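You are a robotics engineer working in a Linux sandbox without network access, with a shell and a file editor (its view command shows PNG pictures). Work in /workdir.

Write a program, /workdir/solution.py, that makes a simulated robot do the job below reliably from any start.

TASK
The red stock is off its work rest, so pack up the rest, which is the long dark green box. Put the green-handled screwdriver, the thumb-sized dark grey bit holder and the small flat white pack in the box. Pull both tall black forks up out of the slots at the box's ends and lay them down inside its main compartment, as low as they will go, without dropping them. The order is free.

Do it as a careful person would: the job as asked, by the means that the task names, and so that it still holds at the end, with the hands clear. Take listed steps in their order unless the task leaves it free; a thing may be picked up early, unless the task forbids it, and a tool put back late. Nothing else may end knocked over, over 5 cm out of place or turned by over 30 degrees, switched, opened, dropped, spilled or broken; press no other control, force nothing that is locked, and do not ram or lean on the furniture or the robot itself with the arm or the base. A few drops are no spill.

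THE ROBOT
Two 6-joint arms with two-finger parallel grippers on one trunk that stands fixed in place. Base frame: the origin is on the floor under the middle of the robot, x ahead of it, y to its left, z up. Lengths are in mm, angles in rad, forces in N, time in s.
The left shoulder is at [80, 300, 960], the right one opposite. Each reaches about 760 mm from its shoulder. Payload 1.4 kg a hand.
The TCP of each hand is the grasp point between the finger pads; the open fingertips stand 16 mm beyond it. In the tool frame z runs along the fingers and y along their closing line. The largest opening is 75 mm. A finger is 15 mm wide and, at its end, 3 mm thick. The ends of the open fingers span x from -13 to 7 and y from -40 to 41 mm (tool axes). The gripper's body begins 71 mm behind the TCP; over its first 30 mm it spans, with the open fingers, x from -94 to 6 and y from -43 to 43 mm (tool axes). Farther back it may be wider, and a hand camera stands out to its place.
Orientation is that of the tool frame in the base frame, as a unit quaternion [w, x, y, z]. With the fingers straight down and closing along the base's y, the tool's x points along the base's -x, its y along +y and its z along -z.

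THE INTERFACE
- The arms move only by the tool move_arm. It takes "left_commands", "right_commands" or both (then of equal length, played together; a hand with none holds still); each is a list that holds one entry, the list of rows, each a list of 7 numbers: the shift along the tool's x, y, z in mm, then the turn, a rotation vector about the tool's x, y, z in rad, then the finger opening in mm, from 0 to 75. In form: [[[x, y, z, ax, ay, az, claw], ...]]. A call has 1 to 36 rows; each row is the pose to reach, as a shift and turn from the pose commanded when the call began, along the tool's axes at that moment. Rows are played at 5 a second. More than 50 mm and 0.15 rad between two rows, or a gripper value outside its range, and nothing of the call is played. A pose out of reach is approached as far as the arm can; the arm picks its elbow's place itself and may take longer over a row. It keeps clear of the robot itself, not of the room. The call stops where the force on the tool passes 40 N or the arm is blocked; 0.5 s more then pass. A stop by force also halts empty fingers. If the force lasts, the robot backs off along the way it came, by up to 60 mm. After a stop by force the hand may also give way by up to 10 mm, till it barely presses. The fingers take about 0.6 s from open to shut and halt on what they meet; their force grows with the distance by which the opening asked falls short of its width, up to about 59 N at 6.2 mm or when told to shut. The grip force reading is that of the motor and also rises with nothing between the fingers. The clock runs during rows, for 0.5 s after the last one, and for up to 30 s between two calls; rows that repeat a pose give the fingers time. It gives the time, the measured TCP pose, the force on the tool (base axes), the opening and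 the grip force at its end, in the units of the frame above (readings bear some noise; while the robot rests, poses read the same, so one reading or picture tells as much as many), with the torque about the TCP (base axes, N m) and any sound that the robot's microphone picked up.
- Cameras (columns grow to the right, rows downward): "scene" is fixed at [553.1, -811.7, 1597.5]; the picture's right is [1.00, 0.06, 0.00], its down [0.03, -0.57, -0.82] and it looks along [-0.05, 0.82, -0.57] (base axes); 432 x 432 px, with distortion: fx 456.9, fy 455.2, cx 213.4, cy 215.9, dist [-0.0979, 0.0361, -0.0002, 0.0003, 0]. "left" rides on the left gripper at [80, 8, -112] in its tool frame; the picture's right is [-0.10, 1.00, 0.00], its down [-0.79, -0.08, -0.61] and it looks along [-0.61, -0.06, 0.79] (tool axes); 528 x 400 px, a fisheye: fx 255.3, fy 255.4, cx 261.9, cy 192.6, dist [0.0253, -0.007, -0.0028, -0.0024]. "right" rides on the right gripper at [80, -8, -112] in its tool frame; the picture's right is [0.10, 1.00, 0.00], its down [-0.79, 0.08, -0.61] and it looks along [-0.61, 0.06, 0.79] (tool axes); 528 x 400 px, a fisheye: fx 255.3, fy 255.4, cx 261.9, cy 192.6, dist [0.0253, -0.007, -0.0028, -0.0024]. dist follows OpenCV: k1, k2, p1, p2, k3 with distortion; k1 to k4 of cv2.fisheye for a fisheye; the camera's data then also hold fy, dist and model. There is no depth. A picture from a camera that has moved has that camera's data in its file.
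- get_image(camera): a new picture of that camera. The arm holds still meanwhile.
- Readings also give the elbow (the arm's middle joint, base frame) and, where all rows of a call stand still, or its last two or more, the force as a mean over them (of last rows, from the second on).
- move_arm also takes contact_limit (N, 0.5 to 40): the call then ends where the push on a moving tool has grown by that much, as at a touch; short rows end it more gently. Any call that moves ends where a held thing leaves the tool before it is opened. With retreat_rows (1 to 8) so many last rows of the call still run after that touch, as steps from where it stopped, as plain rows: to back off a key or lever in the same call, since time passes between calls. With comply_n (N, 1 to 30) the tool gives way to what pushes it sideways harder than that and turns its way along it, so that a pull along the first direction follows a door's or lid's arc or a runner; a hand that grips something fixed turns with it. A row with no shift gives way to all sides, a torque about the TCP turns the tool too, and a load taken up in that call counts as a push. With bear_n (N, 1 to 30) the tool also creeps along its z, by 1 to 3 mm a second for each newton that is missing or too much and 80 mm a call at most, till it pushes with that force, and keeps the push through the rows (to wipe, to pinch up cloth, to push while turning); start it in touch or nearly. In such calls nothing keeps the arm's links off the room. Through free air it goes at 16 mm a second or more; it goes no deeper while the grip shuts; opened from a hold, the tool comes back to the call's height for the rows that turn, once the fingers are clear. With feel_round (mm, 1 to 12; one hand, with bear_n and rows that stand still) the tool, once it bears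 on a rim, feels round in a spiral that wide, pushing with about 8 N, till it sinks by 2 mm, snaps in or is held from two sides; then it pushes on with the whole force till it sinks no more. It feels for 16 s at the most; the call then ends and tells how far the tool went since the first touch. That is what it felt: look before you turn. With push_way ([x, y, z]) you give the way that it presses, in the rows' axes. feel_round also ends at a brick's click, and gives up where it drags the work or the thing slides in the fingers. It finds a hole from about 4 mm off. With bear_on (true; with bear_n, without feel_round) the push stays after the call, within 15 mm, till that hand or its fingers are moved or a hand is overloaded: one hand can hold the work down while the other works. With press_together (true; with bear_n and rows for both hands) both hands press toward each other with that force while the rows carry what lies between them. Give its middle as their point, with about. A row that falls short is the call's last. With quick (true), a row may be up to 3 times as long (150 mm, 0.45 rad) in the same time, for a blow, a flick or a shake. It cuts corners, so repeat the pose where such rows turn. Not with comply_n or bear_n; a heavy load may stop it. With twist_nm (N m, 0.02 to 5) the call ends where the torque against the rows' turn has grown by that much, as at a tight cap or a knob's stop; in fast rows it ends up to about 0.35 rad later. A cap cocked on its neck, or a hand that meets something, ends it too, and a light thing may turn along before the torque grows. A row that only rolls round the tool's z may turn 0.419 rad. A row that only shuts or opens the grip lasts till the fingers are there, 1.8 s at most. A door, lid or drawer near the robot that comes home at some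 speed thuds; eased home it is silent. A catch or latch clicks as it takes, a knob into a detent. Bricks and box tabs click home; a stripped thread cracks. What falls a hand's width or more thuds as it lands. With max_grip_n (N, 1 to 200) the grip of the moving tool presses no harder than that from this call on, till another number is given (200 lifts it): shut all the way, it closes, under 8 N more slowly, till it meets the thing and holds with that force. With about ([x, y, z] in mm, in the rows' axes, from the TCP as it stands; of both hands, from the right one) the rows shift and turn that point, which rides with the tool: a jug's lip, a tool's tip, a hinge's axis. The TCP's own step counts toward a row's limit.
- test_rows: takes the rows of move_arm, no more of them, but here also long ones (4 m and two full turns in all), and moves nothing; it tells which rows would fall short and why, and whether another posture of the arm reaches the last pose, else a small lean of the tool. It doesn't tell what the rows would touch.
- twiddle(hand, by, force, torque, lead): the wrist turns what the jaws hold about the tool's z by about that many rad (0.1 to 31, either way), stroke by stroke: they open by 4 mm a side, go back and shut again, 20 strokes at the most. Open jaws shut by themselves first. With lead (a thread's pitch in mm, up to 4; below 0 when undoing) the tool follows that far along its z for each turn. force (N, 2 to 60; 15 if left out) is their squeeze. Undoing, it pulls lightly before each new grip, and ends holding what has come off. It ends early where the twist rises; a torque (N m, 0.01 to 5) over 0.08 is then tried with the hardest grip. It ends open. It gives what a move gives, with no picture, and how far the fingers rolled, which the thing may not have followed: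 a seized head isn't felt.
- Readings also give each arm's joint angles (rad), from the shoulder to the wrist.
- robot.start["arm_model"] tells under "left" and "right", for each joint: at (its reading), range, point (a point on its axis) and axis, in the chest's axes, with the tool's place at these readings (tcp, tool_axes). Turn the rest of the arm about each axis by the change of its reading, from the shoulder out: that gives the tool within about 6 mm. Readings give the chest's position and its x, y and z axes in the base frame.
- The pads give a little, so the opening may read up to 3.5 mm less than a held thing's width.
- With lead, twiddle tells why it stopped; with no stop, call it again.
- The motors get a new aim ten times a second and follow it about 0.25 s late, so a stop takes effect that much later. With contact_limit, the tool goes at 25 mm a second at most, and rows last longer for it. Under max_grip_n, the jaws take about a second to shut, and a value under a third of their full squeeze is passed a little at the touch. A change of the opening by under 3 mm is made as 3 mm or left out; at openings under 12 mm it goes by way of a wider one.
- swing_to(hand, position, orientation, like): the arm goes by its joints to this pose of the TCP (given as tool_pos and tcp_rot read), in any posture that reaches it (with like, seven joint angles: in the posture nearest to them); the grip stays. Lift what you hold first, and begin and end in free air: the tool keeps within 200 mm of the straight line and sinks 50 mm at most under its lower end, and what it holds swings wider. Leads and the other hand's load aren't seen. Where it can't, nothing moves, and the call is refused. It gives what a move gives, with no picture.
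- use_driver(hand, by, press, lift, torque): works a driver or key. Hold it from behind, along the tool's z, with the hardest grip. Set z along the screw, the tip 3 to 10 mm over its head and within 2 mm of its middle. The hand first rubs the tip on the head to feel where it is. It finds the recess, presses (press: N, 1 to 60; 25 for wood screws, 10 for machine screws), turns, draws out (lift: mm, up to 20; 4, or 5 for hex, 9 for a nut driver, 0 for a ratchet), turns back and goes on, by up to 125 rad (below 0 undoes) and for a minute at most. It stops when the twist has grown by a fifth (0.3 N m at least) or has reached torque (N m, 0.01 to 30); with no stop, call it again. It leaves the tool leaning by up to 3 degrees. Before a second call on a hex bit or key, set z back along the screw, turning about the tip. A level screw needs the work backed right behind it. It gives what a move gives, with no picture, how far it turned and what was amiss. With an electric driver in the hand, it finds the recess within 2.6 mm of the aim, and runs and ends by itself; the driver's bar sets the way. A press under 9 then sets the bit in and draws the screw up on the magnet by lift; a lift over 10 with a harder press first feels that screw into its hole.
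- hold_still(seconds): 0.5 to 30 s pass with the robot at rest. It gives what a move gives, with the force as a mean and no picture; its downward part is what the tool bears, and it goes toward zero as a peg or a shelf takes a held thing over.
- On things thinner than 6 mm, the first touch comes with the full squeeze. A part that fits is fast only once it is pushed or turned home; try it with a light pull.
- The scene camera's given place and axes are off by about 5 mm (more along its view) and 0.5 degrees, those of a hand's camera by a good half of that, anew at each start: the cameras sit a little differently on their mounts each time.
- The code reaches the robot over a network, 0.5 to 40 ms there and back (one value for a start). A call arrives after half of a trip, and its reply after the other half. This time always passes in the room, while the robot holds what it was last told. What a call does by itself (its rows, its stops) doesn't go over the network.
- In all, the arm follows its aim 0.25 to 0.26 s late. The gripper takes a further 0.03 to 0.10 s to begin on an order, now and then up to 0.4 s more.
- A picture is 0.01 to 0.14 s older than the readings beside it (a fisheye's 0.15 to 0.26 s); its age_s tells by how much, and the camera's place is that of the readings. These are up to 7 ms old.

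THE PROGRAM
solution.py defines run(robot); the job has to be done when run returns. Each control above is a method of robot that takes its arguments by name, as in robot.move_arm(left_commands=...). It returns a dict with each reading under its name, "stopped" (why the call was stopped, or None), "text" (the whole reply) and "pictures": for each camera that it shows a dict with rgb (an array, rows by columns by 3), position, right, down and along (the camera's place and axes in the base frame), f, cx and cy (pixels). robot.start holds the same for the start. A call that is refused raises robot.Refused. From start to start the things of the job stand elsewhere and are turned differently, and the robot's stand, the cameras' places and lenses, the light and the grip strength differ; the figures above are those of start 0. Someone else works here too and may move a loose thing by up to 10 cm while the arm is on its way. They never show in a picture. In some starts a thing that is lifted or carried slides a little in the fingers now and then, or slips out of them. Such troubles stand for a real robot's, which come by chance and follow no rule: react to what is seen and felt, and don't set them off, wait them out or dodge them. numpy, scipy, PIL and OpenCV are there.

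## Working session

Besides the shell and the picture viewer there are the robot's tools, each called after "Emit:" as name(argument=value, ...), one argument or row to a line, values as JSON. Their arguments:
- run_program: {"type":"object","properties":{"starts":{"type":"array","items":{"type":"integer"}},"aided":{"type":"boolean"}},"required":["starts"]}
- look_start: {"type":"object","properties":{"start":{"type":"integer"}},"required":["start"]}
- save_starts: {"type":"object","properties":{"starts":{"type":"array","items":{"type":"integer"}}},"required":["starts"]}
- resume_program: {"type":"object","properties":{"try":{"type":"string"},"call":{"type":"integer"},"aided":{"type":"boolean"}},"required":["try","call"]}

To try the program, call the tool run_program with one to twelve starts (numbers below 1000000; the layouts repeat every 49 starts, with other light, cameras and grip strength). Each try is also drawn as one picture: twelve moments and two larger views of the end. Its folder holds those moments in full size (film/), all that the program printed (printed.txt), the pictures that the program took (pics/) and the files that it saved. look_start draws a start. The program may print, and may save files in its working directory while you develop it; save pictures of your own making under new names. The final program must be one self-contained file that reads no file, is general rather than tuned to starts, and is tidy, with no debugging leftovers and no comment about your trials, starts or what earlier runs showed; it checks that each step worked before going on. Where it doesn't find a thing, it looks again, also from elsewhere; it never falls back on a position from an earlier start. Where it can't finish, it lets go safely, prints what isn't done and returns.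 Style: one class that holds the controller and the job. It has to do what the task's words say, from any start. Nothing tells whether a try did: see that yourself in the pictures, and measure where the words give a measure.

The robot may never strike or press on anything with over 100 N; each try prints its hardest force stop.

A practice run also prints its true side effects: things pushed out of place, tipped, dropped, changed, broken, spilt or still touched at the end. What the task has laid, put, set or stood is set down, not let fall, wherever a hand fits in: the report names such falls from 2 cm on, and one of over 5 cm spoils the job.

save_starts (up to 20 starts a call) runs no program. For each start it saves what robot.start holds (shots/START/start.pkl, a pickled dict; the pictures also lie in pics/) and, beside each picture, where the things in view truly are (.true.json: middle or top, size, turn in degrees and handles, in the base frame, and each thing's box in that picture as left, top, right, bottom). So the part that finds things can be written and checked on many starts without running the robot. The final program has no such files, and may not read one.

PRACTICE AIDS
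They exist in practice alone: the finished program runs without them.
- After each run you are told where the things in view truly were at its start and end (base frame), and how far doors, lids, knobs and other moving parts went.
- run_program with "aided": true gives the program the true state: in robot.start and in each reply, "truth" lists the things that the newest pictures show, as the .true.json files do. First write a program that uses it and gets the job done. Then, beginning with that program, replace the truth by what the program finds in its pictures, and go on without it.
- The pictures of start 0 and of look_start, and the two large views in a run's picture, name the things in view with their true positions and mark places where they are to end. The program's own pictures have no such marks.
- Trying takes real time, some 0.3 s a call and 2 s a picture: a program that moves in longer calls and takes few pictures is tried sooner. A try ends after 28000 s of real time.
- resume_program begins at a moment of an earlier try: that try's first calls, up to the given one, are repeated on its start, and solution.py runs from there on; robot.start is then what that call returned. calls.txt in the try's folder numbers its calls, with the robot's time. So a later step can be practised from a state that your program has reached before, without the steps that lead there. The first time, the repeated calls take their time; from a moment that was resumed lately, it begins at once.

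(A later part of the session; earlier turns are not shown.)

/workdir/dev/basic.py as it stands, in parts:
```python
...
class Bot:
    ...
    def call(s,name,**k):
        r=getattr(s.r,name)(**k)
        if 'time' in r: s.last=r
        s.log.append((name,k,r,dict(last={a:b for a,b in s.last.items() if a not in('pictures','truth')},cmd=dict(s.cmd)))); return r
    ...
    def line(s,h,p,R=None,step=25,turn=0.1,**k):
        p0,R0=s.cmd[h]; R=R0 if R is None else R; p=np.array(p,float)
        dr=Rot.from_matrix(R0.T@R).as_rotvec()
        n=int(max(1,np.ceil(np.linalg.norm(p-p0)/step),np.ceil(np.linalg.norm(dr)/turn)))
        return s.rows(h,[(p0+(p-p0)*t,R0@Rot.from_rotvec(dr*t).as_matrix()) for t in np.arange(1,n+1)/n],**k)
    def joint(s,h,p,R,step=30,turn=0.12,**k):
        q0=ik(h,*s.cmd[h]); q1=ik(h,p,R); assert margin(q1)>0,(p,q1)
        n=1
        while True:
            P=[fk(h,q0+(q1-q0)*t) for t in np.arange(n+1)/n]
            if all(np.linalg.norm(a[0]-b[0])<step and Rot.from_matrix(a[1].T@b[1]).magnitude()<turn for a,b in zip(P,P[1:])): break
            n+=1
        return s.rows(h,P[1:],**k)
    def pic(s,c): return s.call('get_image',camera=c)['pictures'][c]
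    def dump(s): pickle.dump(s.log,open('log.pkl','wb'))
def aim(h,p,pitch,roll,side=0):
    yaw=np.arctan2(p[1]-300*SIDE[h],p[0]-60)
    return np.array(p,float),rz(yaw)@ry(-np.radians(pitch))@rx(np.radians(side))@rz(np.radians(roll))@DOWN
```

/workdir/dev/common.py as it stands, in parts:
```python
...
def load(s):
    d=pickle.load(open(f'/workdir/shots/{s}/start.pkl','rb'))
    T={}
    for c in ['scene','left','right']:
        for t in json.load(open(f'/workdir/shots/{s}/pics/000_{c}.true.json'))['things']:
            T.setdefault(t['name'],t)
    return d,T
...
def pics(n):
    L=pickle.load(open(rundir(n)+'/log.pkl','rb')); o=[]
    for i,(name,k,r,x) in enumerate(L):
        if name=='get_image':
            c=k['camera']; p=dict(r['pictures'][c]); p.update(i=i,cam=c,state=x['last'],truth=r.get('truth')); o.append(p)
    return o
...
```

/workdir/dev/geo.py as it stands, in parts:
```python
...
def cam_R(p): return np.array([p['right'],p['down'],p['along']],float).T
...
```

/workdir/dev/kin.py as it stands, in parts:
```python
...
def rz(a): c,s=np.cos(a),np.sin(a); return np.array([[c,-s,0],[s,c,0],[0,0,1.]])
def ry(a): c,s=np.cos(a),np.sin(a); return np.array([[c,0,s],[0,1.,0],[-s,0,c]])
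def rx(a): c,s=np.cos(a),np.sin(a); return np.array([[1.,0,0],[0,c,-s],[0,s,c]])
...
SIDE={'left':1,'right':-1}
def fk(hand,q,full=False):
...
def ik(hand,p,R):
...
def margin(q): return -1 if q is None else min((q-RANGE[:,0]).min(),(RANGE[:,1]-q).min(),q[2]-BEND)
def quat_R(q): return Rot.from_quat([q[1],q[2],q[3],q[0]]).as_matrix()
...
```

View /workdir/view/b.png

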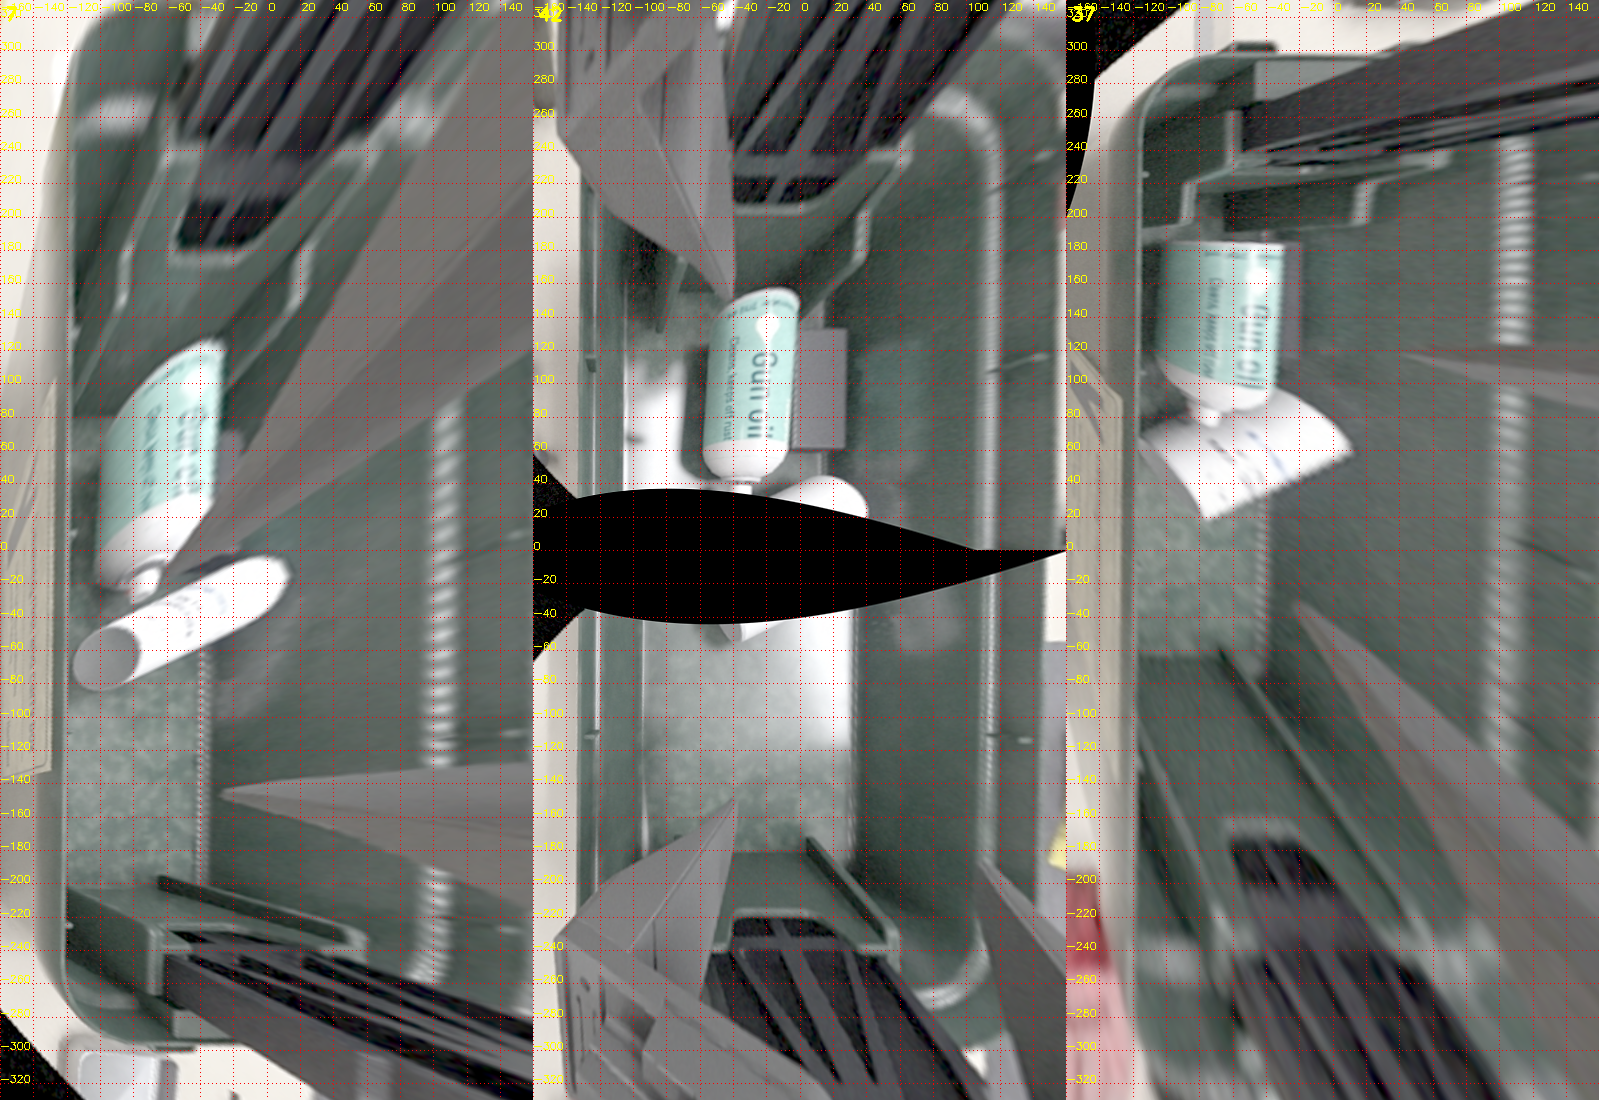

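```bash
cd /workdir/dev; cat > dq.py <<'E'
from ba import *
from kin import *
np.set_printoptions(precision=1,suppress=True,linewidth=200)
P,R,t,X=pickle.load(open('al6.pkl','rb'))
for i,p in enumerate(P):
    h=p['cam']; q=np.array(p['state'][h+'_joint angles'])[[0,1,3,4,5,6]]
    tp=np.array(p['state'][h+'_tool_pos']); tR=quat_R(p['state'][h+'_tcp_rot'])
    f=fk(h,q)
    dR=R[i]@cam_R(p).T; T=t[i]+dR@(tp-p['position']); TR=dR@tR
    def res(d):
        a,b=fk(h,q+d); return np.r_[(a-T)/1.5,Rot.from_matrix(b@TR.T).as_rotvec()/0.003,d/0.1]
    s=least_squares(res,np.zeros(6))
    print(p['i'],h[0],np.degrees(q).round(),'dq',np.degrees(s.x),'read-fk',tp-f[0],np.degrees(Rot.from_matrix(tR@f[1].T).as_rotvec()),'cam',tR.T@(p['position']-tp))
E
python3 dq.py
```

```text
2 r [ -6. -12.  90.  73.  90.  -0.] dq [ 1.7  3.3 -0.3  0.9  1.2  4.4] read-fk [ 0.1 -0.2 -0.1] [ 0.  -0.  -0.1] cam [  79.8   -8.3 -111.8]
5 r [22. 19. 59. 76. 90.  0.] dq [-0.4  4.5 -4.4  3.9  0.7  2.1] read-fk [-0.2  0.2 -0.2] [-0.1 -0.   0. ] cam [  80.1   -8.5 -112. ]
7 r [19. 32. 40. 75. 90.  0.] dq [-0.1  6.  -7.8  5.9  0.6  2.2] read-fk [ 0.1 -0.2 -0.3] [-0.   0.1  0. ] cam [  80.4   -7.9 -111.8]
9 r [11. 31. 50. 65. 87. 85.] dq [-0.4  5.1 -5.5  5.   0.8  2. ] read-fk [ 0.1  0.3 -0.2] [ 0.  -0.1  0. ] cam [  79.6   -7.6 -111.7]
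12 r [ 17.  46.  27.  74. 111.  92.] dq [-0.8  3.8 -2.1  5.7  0.4  1.9] read-fk [0.2 0.4 0.1] [ 0.  -0.1  0.1] cam [  79.7   -7.5 -112.2]
14 r [ 7. 38. 41. 66. 87. 95.] dq [-0.3  4.9 -7.8  5.6  0.6  2.2] read-fk [-0.1 -0.3 -0.1] [0.1 0.1 0. ] cam [  80.1   -7.8 -111.5]
16 r [ 23.  46.  26.  70.  93. -85.] dq [-0.5 -0.7  4.9  0.3  0.   2.2] read-fk [0.2 0.2 0.2] [ 0.  -0.1 -0. ] cam [  80.2   -8.  -111.9]
19 r [ 21.  44.  31.  70.  69. -91.] dq [0.  1.3 0.7 2.7 0.4 2.3] read-fk [-0.3  0.5 -0.1] [-0.1 -0.   0.1] cam [  80.7   -7.7 -112. ]
21 r [ 32.  41.  40.  60.  93. -96.] dq [-0.8  2.9 -2.7  4.2 -0.1  1.9] read-fk [-0.2 -0.2  0.7] [ 0.  -0.1 -0. ] cam [  80.2   -7.8 -111.6]
23 r [21. 17. 52. 72. 90. -1.] dq [-0.2  3.9 -3.1  3.3  0.5  2.2] read-fk [-0.1 -0.1 -0.1] [ 0.  0. -0.] cam [  79.8   -8.3 -111.9]
26 r [ 0. -2. 79. 54. 90. -0.] dq [ 1.2  3.4 -1.2  2.   1.1  3.4] read-fk [-0.   0.5 -0.1] [0.1 0.  0.1] cam [  79.7   -8.  -111.7]
28 r [-23.  -8.  96.  47.  53. -97.] dq [1.8 1.7 1.  0.9 1.1 4.5] read-fk [ 0.3 -0.1  0.1] [ 0.  -0.1  0. ] cam [  80.3   -8.3 -112. ]
30 r [ -7. -12.  90.  72.  89.  -0.] dq [ 1.7  3.3 -0.3  1.   1.2  4.3] read-fk [-0.2 -0.3  0.3] [-0.  -0.1 -0. ] cam [  79.8   -8.1 -111.7]
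33 l [  0. -12.  90.  73.  90.  -0.] dq [-0.3 -0.4  0.4  0.8 -1.   2. ] read-fk [ 0.3 -0.2  0.3] [ 0.1 -0.  -0.1] cam [  79.1    8.9 -110.6]
35 l [22. 21. 62. 75. 90. -0.] dq [-0.4 -0.1  0.1  1.2 -0.7  1.7] read-fk [-0.1 -0.5 -0.1] [-0.   0.1 -0.1] cam [  79.1    9.6 -111.3]
37 l [27. 36. 35. 73. 90. -0.] dq [-0.4 -1.   2.3  0.1 -0.5  1.6] read-fk [0.4 0.3 0.2] [ 0.  -0.   0.1] cam [  79.7    9.9 -111.1]
40 l [18. 43. 31. 71. 87. 85.] dq [ 0.4  0.5 -1.6  2.2 -0.5  2.1] read-fk [-0.  -0.5 -0.1] [-0. -0.  0.] cam [  78.2    7.3 -111.1]
42 l [ 24.  42.  35.  67. 111. 101.] dq [ 0.2  0.8 -1.5  1.9 -0.7  2. ] read-fk [-0.1  0.1  0.1] [ 0.  -0.1  0. ] cam [  78.7    6.7 -110.7]
44 l [ 31.  44.  32.  65.  94. -86.] dq [-0.9 -0.3  1.1  0.6 -0.8  1.2] read-fk [ 0.   0.3 -0.8] [0.1 0.  0.1] cam [  81.7    8.7 -111.2]
47 l [ 28.  44.  35.  58.  69. -91.] dq [-0.8  0.3 -0.1  1.5 -1.   0.9] read-fk [0.2 0.5 0.4] [-0.  -0.1  0. ] cam [  81.6    8.6 -111.9]
49 l [27. 23. 43. 74. 90. -0.] dq [-0.1 -1.3  3.1 -0.3 -0.9  1.4] read-fk [-0.2  0.2 -0.3] [-0.   0.2 -0.2] cam [  79.3    9.  -111.2]
51 l [13.  0. 77. 54. 90. -0.] dq [ 0.  -0.9  1.7  0.2 -0.8  1.8] read-fk [-0.2 -0.1 -0.1] [-0. -0.  0.] cam [  79.     9.2 -110.9]
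54 l [-14. -10.  98.  47.  53. -98.] dq [-0.4  0.5 -0.3  0.6 -1.4  2.1] read-fk [-0.3 -0.2  0.3] [-0. -0.  0.] cam [  81.5    9.1 -111. ]
56 l [ -0. -12.  90.  73.  89.  -0.] dq [-0.4 -0.5  0.6  0.6 -1.1  2.1] read-fk [ 0.   0.4 -0. ] [-0.  -0.   0.1] cam [  78.5    9.  -110.9]
58 l [ 10.   4.  85.  75.  31. -99.] dq [-1.1  0.9 -0.4  1.2 -0.5  0.7] read-fk [-0.3 -0.  -0.1] [ 0.  -0.1 -0. ] cam [  81.1    9.2 -112.3]
```

```bash
cd /workdir
cat > dev/explore3.py <<'E'
def run(robot):
    b=Bot(robot)
    try:
      for h in SIDE:
        s=SIDE[h]
        b.line(h,b.cmd[h][0]*[1,1,0]+[-20,0,1020]) if b.cmd[h][0][2]<1000 else 0
        b.joint(h,*aim(h,[330,300*s,1100],30,0))
        p,R=aim(h,[530,130+80*s-(100 if s<0 else 0)*1.2,1080],45,0)
        b.joint(h,p,R,hold=0); b.pic(h); b.call('hold_still',seconds=1); b.pic(h)
        for d in ([0,0,30],[0,0,-30],[0,30,0],[0,-30,0],[20,0,0],[-30,0,0]):
            b.line(h,p+d,hold=2); b.pic(h); b.line(h,p,hold=2); b.pic(h)
        for r in (rz(0.4),rz(-0.4),rx(0.3),rx(-0.3),ry(0.15),ry(-0.15)):
            if margin(ik(h,p,R@r))>0.05:
                b.line(h,p,R@r,hold=2); b.pic(h); b.line(h,p,R,hold=2); b.pic(h)
        b.joint(h,*aim(h,[330,300*s,1100],30,0)); b.pic(h)
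    finally: b.dump()
E
cat dev/kin.py dev/basic.py dev/explore3.py > solution.py
```

```text
(no output)
```

Emit:
run_program(
  starts=[14],
)

```text
start 14: the program crashed; ended at 0 s after 0 calls; force stops 0; side effects: none; picture: runs/007_start14/film.png
truly, at the start (base frame, mm): green hex driver middle [421.0, 286.0, 911.0], turned -90.0 degrees; green range box middle [680.0, 110.0, 957.0], turned -90.0 degrees; grey bit holder middle [479.0, -9.0, 926.0], turned 80.0 degrees; white patch pack middle [493.0, -143.0, 925.0], turned 45.0 degrees; narrow rest fork middle [678.0, -150.0, 1065.0], turned -90.0 degrees; wide rest fork middle [678.0, 363.0, 1059.0], turned -90.0 degrees; yellow rag middle [490.0, 565.0, 946.0], its own corners [[479.0, 496.0, 933.0], [476.0, 615.0, 902.0], [509.0, 614.0, 901.0], [538.0, 538.0, 972.0]], 42% lying open; bore solvent bottle middle [500.0, 550.0, 940.0], turned -90.0 degrees; top tool unit drawer middle [612.0, 515.0, 779.0], slid to 0.0 (shut 0.0, open 475.0); job card middle [672.0, 680.0, 900.0], its own corners [[631.0, 741.0, 900.0], [637.0, 615.0, 900.0], [713.0, 619.0, 900.0], [707.0, 745.0, 900.0]], 100% lying open; right counter cupboard door middle [414.0, -382.0, 511.0], turned to 0.0 degrees (shut 0.0, open 108.0); steel parts tray middle [700.0, -370.0, 909.0], turned -94.0 degrees; second tool unit drawer middle [612.0, 515.0, 635.0], slid to 0.0 (shut 0.0, open 475.0)
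truly, at the end (base frame, mm): green hex driver middle [421.0, 286.0, 911.0], turned -90.0 degrees; green range box middle [680.0, 110.0, 957.0], turned -90.0 degrees; grey bit holder middle [479.0, -9.0, 926.0], turned 80.0 degrees; white patch pack middle [493.0, -143.0, 925.0], turned 45.0 degrees; narrow rest fork middle [678.0, -150.0, 1065.0], turned -90.0 degrees; wide rest fork middle [678.0, 363.0, 1059.0], turned -90.0 degrees; yellow rag middle [490.0, 565.0, 946.0], its own corners [[479.0, 496.0, 933.0], [476.0, 615.0, 902.0], [509.0, 614.0, 901.0], [538.0, 538.0, 972.0]], 42% lying open; bore solvent bottle middle [500.0, 550.0, 940.0], turned -90.0 degrees; top tool unit drawer middle [612.0, 515.0, 779.0], slid to 0.0 (shut 0.0, open 475.0); job card middle [672.0, 680.0, 900.0], its own corners [[631.0, 741.0, 900.0], [637.0, 615.0, 900.0], [713.0, 619.0, 900.0], [707.0, 745.0, 900.0]], 100% lying open; right counter cupboard door middle [414.0, -382.0, 511.0], turned to 0.0 degrees (shut 0.0, open 108.0); steel parts tray middle [700.0, -370.0, 909.0], turned -94.0 degrees; second tool unit drawer middle [612.0, 515.0, 635.0], slid to 0.0 (shut 0.0, open 475.0)
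truly, parts that move: top tool unit drawer slides from 0 (shut) to 475 (open) mm: 0 at the start, 0 to 0 on the way, 0 at the end; right counter cupboard door turns from 0 (shut) to 108 (open) degrees: 0 at the start, 0 to 0 on the way, 0 at the end; second tool unit drawer slides from 0 (shut) to 475 (open) mm: 0 at the start, 0 to 0 on the way, 0 at the end
Traceback (most recent call last):
  File "solution.py", line 86, in run
    b.line(h,b.cmd[h][0]*[1,1,0]+[-20,0,1020]) if b.cmd[h][0][2]<1000 else 0
    ~~~~~~^^^^^^^^^^^^^^^^^^^^^^^^^^^^^^^^^^^^
  File "solution.py", line 67, in line
    return s.rows(h,[(p0+(p-p0)*t,R0@Rot.from_rotvec(dr*t).as_matrix()) for t in np.arange(1,n+1)/n],**k)
           ~~~~~~^^^^^^^^^^^^^^^^^^^^^^^^^^^^^^^^^^^^^^^^^^^^^^^^^^^^^^^^^^^^^^^^^^^^^^^^^^^^^^^^^^^^^^^^
  File "solution.py", line 53, in rows
    for p,R in part: assert margin(ik(h,p,R))>-0.01,(p,R,ik(h,p,R))
                            ^^^^^^^^^^^^^^^^^^^^^^^
AssertionError: (array([ 276.4,  565.2, 1020. ]), array([[-0.999984  , -0.00402777,  0.00397177],
       [-0.00397177,  0.99989401,  0.0140072 ],
       [-0.00402777,  0.0139912 , -0.99989401]]), array([-0.791723  ,  0.4012511 ,  1.1800532 ,  1.54753001,  1.57781195,
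       -0.78776776]))
```

```bash
cd /workdir; sed -i 's/\[-20,0,1020\]/[-20,0,990]/' dev/explore3.py; cat dev/kin.py dev/basic.py dev/explore3.py > solution.py; python3 -c "
from solution import *
for h in SIDE:
    s=SIDE[h];p,R=aim(h,[530,130+80*s-(100 if s<0 else 0)*1.2,1080],45,0); print(p,[round(margin(ik(h,p+d,R)),2) for d in ([0,0,30],[0,0,-30],[0,30,0],[0,-30,0],[20,0,0],[-30,0,0])])
"
```

```text
[ 530.  210. 1080.] [np.float64(0.57), np.float64(0.85), np.float64(0.72), np.float64(0.7), np.float64(0.68), np.float64(0.75)]
[ 530.  -70. 1080.] [np.float64(0.4), np.float64(0.77), np.float64(0.56), np.float64(0.65), np.float64(0.51), np.float64(0.69)]
```

Emit:
run_program(
  starts=[14],
  aided=true,
)

```text
start 14: the program ran to its end; ended at 90 s after 108 calls; force stops 0; side effects: none; picture: runs/008_start14/film.png
truly, at the start (base frame, mm): green hex driver middle [421.0, 286.0, 911.0], turned -90.0 degrees; green range box middle [680.0, 110.0, 957.0], turned -90.0 degrees; grey bit holder middle [479.0, -9.0, 926.0], turned 80.0 degrees; white patch pack middle [493.0, -143.0, 925.0], turned 45.0 degrees; narrow rest fork middle [678.0, -150.0, 1065.0], turned -90.0 degrees; wide rest fork middle [678.0, 363.0, 1059.0], turned -90.0 degrees; yellow rag middle [490.0, 565.0, 946.0], its own corners [[479.0, 496.0, 933.0], [476.0, 615.0, 902.0], [509.0, 614.0, 901.0], [538.0, 538.0, 972.0]], 42% lying open; bore solvent bottle middle [500.0, 550.0, 940.0], turned -90.0 degrees; top tool unit drawer middle [612.0, 515.0, 779.0], slid to 0.0 (shut 0.0, open 475.0); job card middle [672.0, 680.0, 900.0], its own corners [[631.0, 741.0, 900.0], [637.0, 615.0, 900.0], [713.0, 619.0, 900.0], [707.0, 745.0, 900.0]], 100% lying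 open; right counter cupboard door middle [414.0, -382.0, 511.0], turned to 0.0 degrees (shut 0.0, open 108.0); steel parts tray middle [700.0, -370.0, 909.0], turned -94.0 degrees; second tool unit drawer middle [612.0, 515.0, 635.0], slid to 0.0 (shut 0.0, open 475.0)
truly, at the end (base frame, mm): green hex driver middle [421.0, 286.0, 911.0], turned -90.0 degrees; green range box middle [680.0, 110.0, 957.0], turned -90.0 degrees; grey bit holder middle [479.0, -9.0, 926.0], turned 80.0 degrees; white patch pack middle [493.0, -143.0, 925.0], turned 45.0 degrees; narrow rest fork middle [678.0, -150.0, 1065.0], turned -90.0 degrees; wide rest fork middle [678.0, 363.0, 1059.0], turned -90.0 degrees; bore solvent bottle middle [500.0, 550.0, 940.0], turned -90.0 degrees; yellow rag middle [490.0, 565.0, 946.0], its own corners [[479.0, 496.0, 933.0], [476.0, 615.0, 902.0], [509.0, 614.0, 901.0], [538.0, 538.0, 972.0]], 42% lying open; gun oil spray can middle [684.0, 226.0, 942.0], turned -3.0 degrees; oil spray button middle [680.0, 146.0, 942.0], slid to -0.0 (shut 0.0, open 3.0); steel parts tray middle [700.0, -370.0, 909.0], turned -94.0 degrees; white degreaser can middle [698.0, 107.0, 938.0], turned -64.0 degrees
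truly, parts that move: top tool unit drawer slides from 0 (shut) to 475 (open) mm: 0 at the start, 0 to 0 on the way, 0 at the end; right counter cupboard door turns from 0 (shut) to 108 (open) degrees: 0 at the start, 0 to 0 on the way, 0 at the end; second tool unit drawer slides from 0 (shut) to 475 (open) mm: 0 at the start, 0 to 0 on the way, 0 at the end; oil spray button slides from 0 (shut) to 3 (open) mm: -0 at the start, -0 to -0 on the way, -0 at the end
.9 cmd [ 530.  -40. 1080.] err [-0.5  0.1  4.7] [ 0.3 -0.5  0.4] F [-5.6, -3.7, -3.8] M [0.05, -0.05, 0.06] w 75.0 0.0  
73 right t 62.3 cmd [ 530.  -70. 1080.] err [ 0.3  1.7 -7.6] [-0.7  1.1 -0.1] F [4.9, 3.1, 3.2] M [-0.06, 0.02, -0.06] w 75.0 0.0  
75 right t 63.6 cmd [ 530. -100. 1080.] err [ 0.1  1.7 -6. ] [-0.5  1.  -0. ] F [4.9, 3.1, 2.0] M [-0.03, 0.08, -0.09] w 75.0 0.1  
77 right t 65.0 cmd [ 530.  -70. 1080.] err [-0.7  0.4  4.7] [ 0.2 -0.8  0.3] F [-5.9, -4.7, -3.2] M [0.04, -0.01, 0.07] w 75.0 0.1  
79 right t 66.2 cmd [ 550.  -70. 1080.] err [-2.   3.1  1.9] [ 0.1 -0.5  0.1] F [-6.9, -2.3, -5.5] M [-0.01, -0.08, -0.05] w 75.0 0.2  
81 right t 67.3 cmd [ 530.  -70. 1080.] err [ 0.8 -0.4 -7.4] [-0.7  0.9  0.1] F [6.6, 2.2, 3.3] M [-0.05, 0.07, 0.05] w 75.0 0.2  
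83 right t 68.7 cmd [ 500.  -70. 1080.] err [ 0.2  0.1 -4.3] [-0.6  0.7  0.3] F [5.1, 1.5, 3.1] M [-0.03, 0.05, 0.07] w 75.0 0.0  
85 right t 70.1 cmd [ 530.  -70. 1080.] err [-1.1  0.6  3.6] [ 0.1 -0.7 -0.2] F [-5.1, -3.1, -4.6] M [0.03, -0.08, 0.0] w 75.0 0.1  
87 right t 71.8 cmd [ 530.  -70. 1080.] err [ 0.1  1.9 -2.2] [-0.6 -0.2  0.3] F [2.2, 1.5, 1.0] M [-0.07, 0.01, 0.01] w 75.0 0.0  
89 right t 73.6 cmd [ 530.  -70. 1080.] err [-0.7 -0.5  1.5] [ 0.2 -0.1 -0.3] F [1.0, -0.1, 1.4] M [-0.02, 0.05, 0.0] w 75.0 0.1  
91 right t 75.4 cmd [ 530.  -70. 1080.] err [ 0.6  0.4 -5.3] [ 0.   0.9 -0.2] F [5.1, 3.0, 3.0] M [0.0, 0.05, 0.0] w 75.0 0.1  
93 right t 77.1 cmd [ 530.  -70. 1080.] err [-0.7  1.6  2. ] [-0.4 -0.5  0.1] F [2.6, 0.9, 2.3] M [-0.05, 0.05, 0.01] w 75.0 0.1  
95 right t 78.7 cmd [ 530.  -70. 1080.] err [-1.8 -0.5  2.7] [ 0.5 -0.4  0.3] F [-5.3, -3.7, -3.9] M [0.02, 0.04, 0.05] w 75.0 0.1  
97 right t 80.3 cmd [ 530.  -70. 1080.] err [ 0.1  1.5 -8.2] [-0.4  0.9 -0.1] F [-0.2, 0.5, -1.7] M [0.0, 0.02, -0.06] w 75.0 0.0  
99 right t 82.0 cmd [ 530.  -70. 1080.] err [-1.2  0.6  5.6] [ 0.1 -0.9 -0.1] F [-1.9, -0.2, -0.4] M [0.0, -0.02, -0.03] w 75.0 0.1  
101 right t 83.8 cmd [ 530.  -70. 1080.] err [ 0.3  0.  -6.6] [-0.4  0.7  0.2] F [6.3, 2.3, 4.2] M [-0.07, 0.1, 0.05] w 75.0 0.1  
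103 right t 85.2 cmd [ 530.  -70. 1080.] err [ 0.7  0.2 -5.1] [-0.5  0.7  0. ] F [4.2, 2.3, 2.9] M [0.01, 0.06, 0.01] w 75.0 0.0  
105 right t 86.5 cmd [ 530.  -70. 1080.] err [-0.3 -0.5  3.7] [ 0.4 -0.5  0.2] F [-5.2, -2.9, -4.1] M [0.03, -0.04, 0.02] w 75.0 0.1  
107 right t 89.7 cmd [ 330. -300. 1100.] err [ 2.7  1.  -0.1] [-0.3 -0.3  0.6] F [1.9, 1.1, 3.3] M [-0.02, -0.03, 0.01] w 75.0 0.1
```

```bash
cd /workdir; ls; ls dev view | head -150
```

```text
dev
pics
runs
shots
solution.py
start0
view
dev:
al.py
al6.pkl
ba.py
ba6.pkl
basic.py
common.py
dq.py
explore1.py
explore2.py
explore3.py
fit2d.py
geo.py
kin.py

view:
a.png
b.png
s0.png
sheet0.png
sheet12.png
sheet24.png
sheet36.png
```

```bash
cd /workdir/dev; cat common.py geo.py kin.py basic.py
```

```text
import pickle, json, glob, os, numpy as np, cv2
def starts():
    return sorted(int(os.path.basename(p)) for p in glob.glob('/workdir/shots/*') if os.path.exists(p+'/start.pkl'))
def load(s):
    d=pickle.load(open(f'/workdir/shots/{s}/start.pkl','rb'))
    T={}
    for c in ['scene','left','right']:
        for t in json.load(open(f'/workdir/shots/{s}/pics/000_{c}.true.json'))['things']:
            T.setdefault(t['name'],t)
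    return d,T
def save(name,rgb):
    cv2.imwrite(f'/workdir/view/{name}.png',np.ascontiguousarray(rgb[...,::-1]))
def up(rgb,k):
    return cv2.resize(rgb,None,fx=k,fy=k,interpolation=cv2.INTER_CUBIC)
def sheet(ims,n):
    h=max(i.shape[0] for i in ims); w=max(i.shape[1] for i in ims)
    rows=(len(ims)+n-1)//n
    o=np.zeros((rows*h,n*w,3),np.uint8)
    for k,i in enumerate(ims):
        o[k//n*h:k//n*h+i.shape[0],k%n*w:k%n*w+i.shape[1]]=i
    return o
def label(im,t):
    im=np.ascontiguousarray(im).copy()
    cv2.putText(im,str(t),(5,20),0,0.6,(255,255,0),2); return im
def rundir(n): return glob.glob(f'/workdir/runs/{int(n):03d}_*')[0]
def pics(n):
    L=pickle.load(open(rundir(n)+'/log.pkl','rb')); o=[]
    for i,(name,k,r,x) in enumerate(L):
        if name=='get_image':
            c=k['camera']; p=dict(r['pictures'][c]); p.update(i=i,cam=c,state=x['last'],truth=r.get('truth')); o.append(p)
    return o
def gam(im,g=0.6): return (255*(im/255.)**g).astype(np.uint8)
def grid(im,x0,y0,sx,sy,step=20):
    im=np.ascontiguousarray(im).copy()
    for x in range(-1000,1400,step):
        u=int(round((x-x0)/sx))
        if 0<=u<im.shape[1]: im[::4,u]=(255,0,0); cv2.putText(im,str(x),(u+1,10),0,0.35,(255,255,0))
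        u=int(round((x-y0)/sy))
        if 0<=u<im.shape[0]: im[u,::4]=(255,0,0); cv2.putText(im,str(x),(0,u-1),0,0.35,(255,255,0))
    return im
import numpy as np, cv2
from scipy.spatial.transform import Rotation as Rot
def cam_R(p): return np.array([p['right'],p['down'],p['along']],float).T
def project(p,X,R=None,t=None):
    R=cam_R(p) if R is None else R; t=np.array(p['position'],float) if t is None else t
    Xc=(np.asarray(X,float)-t)@R
    k=p['dist']
    if p['model']=='fisheye':
        r=np.hypot(Xc[...,0],Xc[...,1]); th=np.arctan2(r,Xc[...,2]); t2=th*th
        d=th*(1+t2*(k[0]+t2*(k[1]+t2*(k[2]+t2*k[3]))))/np.maximum(r,1e-9)
        x,y=Xc[...,0]*d,Xc[...,1]*d
    else:
        a,b=Xc[...,0]/Xc[...,2],Xc[...,1]/Xc[...,2]; r2=a*a+b*b
        g=1+r2*(k[0]+r2*(k[1]+r2*k[4]))
        x=a*g+2*k[2]*a*b+k[3]*(r2+2*a*a); y=b*g+k[2]*(r2+2*b*b)+2*k[3]*a*b
    return np.stack([p['f']*x+p['cx'],p['fy']*y+p['cy']],-1)
def rays(p,uv,R=None):
    R=cam_R(p) if R is None else R
    uv=np.asarray(uv,float); x=(uv[...,0]-p['cx'])/p['f']; y=(uv[...,1]-p['cy'])/p['fy']; k=p['dist']
    if p['model']=='fisheye':
        d=np.hypot(x,y); th=d.copy()
        for _ in range(8):
            t2=th*th; th=d/(1+t2*(k[0]+t2*(k[1]+t2*(k[2]+t2*k[3]))))
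        s=np.sin(th)/np.maximum(d,1e-9); v=np.stack([x*s,y*s,np.cos(th)],-1)
    else:
        a,b=x.copy(),y.copy()
        for _ in range(8):
            r2=a*a+b*b; g=1+r2*(k[0]+r2*(k[1]+r2*k[4]))
            a,b=(x-2*k[2]*a*b-k[3]*(r2+2*a*a))/g,(y-k[2]*(r2+2*b*b)-2*k[3]*a*b)/g
        v=np.stack([a,b,np.ones_like(a)],-1); v/=np.linalg.norm(v,axis=-1,keepdims=True)
    return v@R.T
def plane_view(p,origin,ex,ey,w,h,R=None,t=None):
    g=np.mgrid[0:h,0:w].astype(float)
    X=np.asarray(origin,float)+g[1][...,None]*np.asarray(ex,float)+g[0][...,None]*np.asarray(ey,float)
    uv=project(p,X,R,t).astype(np.float32)
    return cv2.remap(p['rgb'],uv[...,0],uv[...,1],cv2.INTER_CUBIC)
class Arm:
    def __init__(s,m,chest=(0,0,960)):
        I=[0,1,3,4,5,6]
        s.at=np.array(m['at'])[I]; s.rng=np.array(m['range'])[I]
        s.P=np.array(m['point'])[I]+chest; A=np.array(m['axis'])[I]; s.A=A/np.linalg.norm(A,axis=1,keepdims=True)
        s.tcp=np.array(m['tcp'])+chest; s.R=Rot.from_matrix(np.array(m['tool_axes']).T).as_matrix()
    def fk(s,q,jac=False):
        R=np.eye(3); t=np.zeros(3); P=[];A=[]
        for i in range(6):
            P.append(R@s.P[i]+t); A.append(R@s.A[i])
            Ri=cv2.Rodrigues(s.A[i]*(q[i]-s.at[i]))[0]
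            t=t+R@(s.P[i]-Ri@s.P[i]); R=R@Ri
        p=R@s.tcp+t; Rt=R@s.R
        if jac: return p,Rt,np.array(P),np.array(A)
        return p,Rt
import numpy as np
from scipy.spatial.transform import Rotation as Rot
def rz(a): c,s=np.cos(a),np.sin(a); return np.array([[c,-s,0],[s,c,0],[0,0,1.]])
def ry(a): c,s=np.cos(a),np.sin(a); return np.array([[c,0,s],[0,1.,0],[-s,0,c]])
def rx(a): c,s=np.cos(a),np.sin(a); return np.array([[1.,0,0],[0,c,-s],[0,s,c]])
DOWN=np.diag([-1.,1,-1])
RANGE=np.array([[-2.58309, 3.01942], [-1.53589, 2.05949], [0.03491, 3.05433], [-1.53589, 1.53589], [0.03491, 3.10669], [-2.05949, 2.05949]])
SIDE={'left':1,'right':-1}
def fk(hand,q,full=False):
    s=SIDE[hand]
    R1=rz(-s*q[0]); sh=np.array([60,300.*s,960])+R1@[20,0,0]
    R2=R1@ry(q[1]); el=sh+R2@[0,0,264]
    R3=R2@ry(q[2]-np.pi/2); w4=el+R3@[245,0,60]
    R4=R3@ry(q[3]-np.pi/2); w5=w4+R4@[0,0,-74]
    R5=R4@rx(s*(q[4]-np.pi/2))
    R=R5@rz(s*q[5])@DOWN
    p=w5+R@[44,0,166.3]
    if full: return p,R,(sh,el,w4,w5),(R2,R3,R4,R5)
    return p,R
L1=264.;L2=np.hypot(245,60);BEND=np.arctan2(60,245)
def ik(hand,p,R):
    s=SIDE[hand]
    w5=np.asarray(p,float)-R@[44,0,166.3]
    d=w5-[60,300*s,960]; yaw=np.arctan2(d[1],d[0]); r=np.hypot(d[0],d[1])-20
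    M=rz(-yaw)@R@DOWN
    z=M[:,2]; a5=np.arcsin(np.clip(-z[1],-1,1)); pit=np.arctan2(z[0],z[2])
    M6=rx(-a5)@ry(-pit)@M; a6=np.arctan2(M6[1,0],M6[0,0])
    r4=r+74*np.sin(pit); z4=d[2]+74*np.cos(pit); D=np.hypot(r4,z4)
    c=(D*D-L1*L1-L2*L2)/(2*L1*L2)
    if abs(c)>1: return None
    e=np.arccos(c); q2=np.arctan2(r4,z4)-np.arctan2(L2*np.sin(e),L1+L2*np.cos(e)); q3=e+BEND
    q4=(pit-q2-q3+2*np.pi)%(2*np.pi)-np.pi
    return np.array([-s*yaw,q2,q3,q4,np.pi/2+s*a5,s*a6])
def margin(q): return -1 if q is None else min((q-RANGE[:,0]).min(),(RANGE[:,1]-q).min(),q[2]-BEND)
def quat_R(q): return Rot.from_quat([q[1],q[2],q[3],q[0]]).as_matrix()
def R_quat(R): q=Rot.from_matrix(R).as_quat(); return [float(q[3]),float(q[0]),float(q[1]),float(q[2])]
import pickle, time
class Bot:
    def __init__(s,robot):
        s.r=robot; s.last=robot.start; s.log=[('start',{},robot.start,None)]
        s.cmd={h:s.pose(h) for h in SIDE}; s.grip={h:75. for h in SIDE}
    def pose(s,h): return np.array(s.last[h+'_tool_pos'],float),quat_R(s.last[h+'_tcp_rot'])
    def q(s,h): return np.array(s.last[h+'_joint angles'])[[0,1,3,4,5,6]]
    def call(s,name,**k):
        r=getattr(s.r,name)(**k)
        if 'time' in r: s.last=r
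        s.log.append((name,k,r,dict(last={a:b for a,b in s.last.items() if a not in('pictures','truth')},cmd=dict(s.cmd)))); return r
    def rows(s,h,poses,g=None,hold=1,**k):
        if g is not None: s.grip[h]=g
        poses=list(poses)+[poses[-1]]*hold
        for i in range(0,len(poses),36):
            p0,R0=s.cmd[h]; part=poses[i:i+36]
            for p,R in part: assert margin(ik(h,p,R))>-0.01,(p,R,ik(h,p,R))
            rows=[[*map(float,R0.T@(p-p0)),*map(float,Rot.from_matrix(R0.T@R).as_rotvec()),float(s.grip[h])] for p,R in part]
            s.cmd[h]=part[-1]
            r=s.call('move_arm',**{h+'_commands':[rows]},**k)
            odd=[l for l in r['text'].split('\n') if not l.startswith(('time','left_','right_','chest','left joints','right joints'))]
            p,R=s.pose(h)
            print(len(s.log)-1,h,'t',r['time'],'cmd',np.round(part[-1][0]),'err',np.round(p-part[-1][0],1),np.round(np.degrees(Rot.from_matrix(R@part[-1][1].T).as_rotvec()),1),'F',r[h+'_wrist_force'],'M',r[h+'_moment'],'w',r[h+'_grip_width'],r[h+'_grip_force'],r['stopped'] or '',odd or '')
            if r['stopped'] or any('reach' in l for l in odd):
                s.cmd[h]=s.pose(h); return r
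        return r
    def line(s,h,p,R=None,step=25,turn=0.1,**k):
        p0,R0=s.cmd[h]; R=R0 if R is None else R; p=np.array(p,float)
        dr=Rot.from_matrix(R0.T@R).as_rotvec()
        n=int(max(1,np.ceil(np.linalg.norm(p-p0)/step),np.ceil(np.linalg.norm(dr)/turn)))
        return s.rows(h,[(p0+(p-p0)*t,R0@Rot.from_rotvec(dr*t).as_matrix()) for t in np.arange(1,n+1)/n],**k)
    def joint(s,h,p,R,step=30,turn=0.12,**k):
        q0=ik(h,*s.cmd[h]); q1=ik(h,p,R); assert margin(q1)>0,(p,q1)
        n=1
        while True:
            P=[fk(h,q0+(q1-q0)*t) for t in np.arange(n+1)/n]
            if all(np.linalg.norm(a[0]-b[0])<step and Rot.from_matrix(a[1].T@b[1]).magnitude()<turn for a,b in zip(P,P[1:])): break
            n+=1
        return s.rows(h,P[1:],**k)
    def pic(s,c): return s.call('get_image',camera=c)['pictures'][c]
    def dump(s): pickle.dump(s.log,open('log.pkl','wb'))
def aim(h,p,pitch,roll,side=0):
    yaw=np.arctan2(p[1]-300*SIDE[h],p[0]-60)
    return np.array(p,float),rz(yaw)@ry(-np.radians(pitch))@rx(np.radians(side))@rz(np.radians(roll))@DOWN
```

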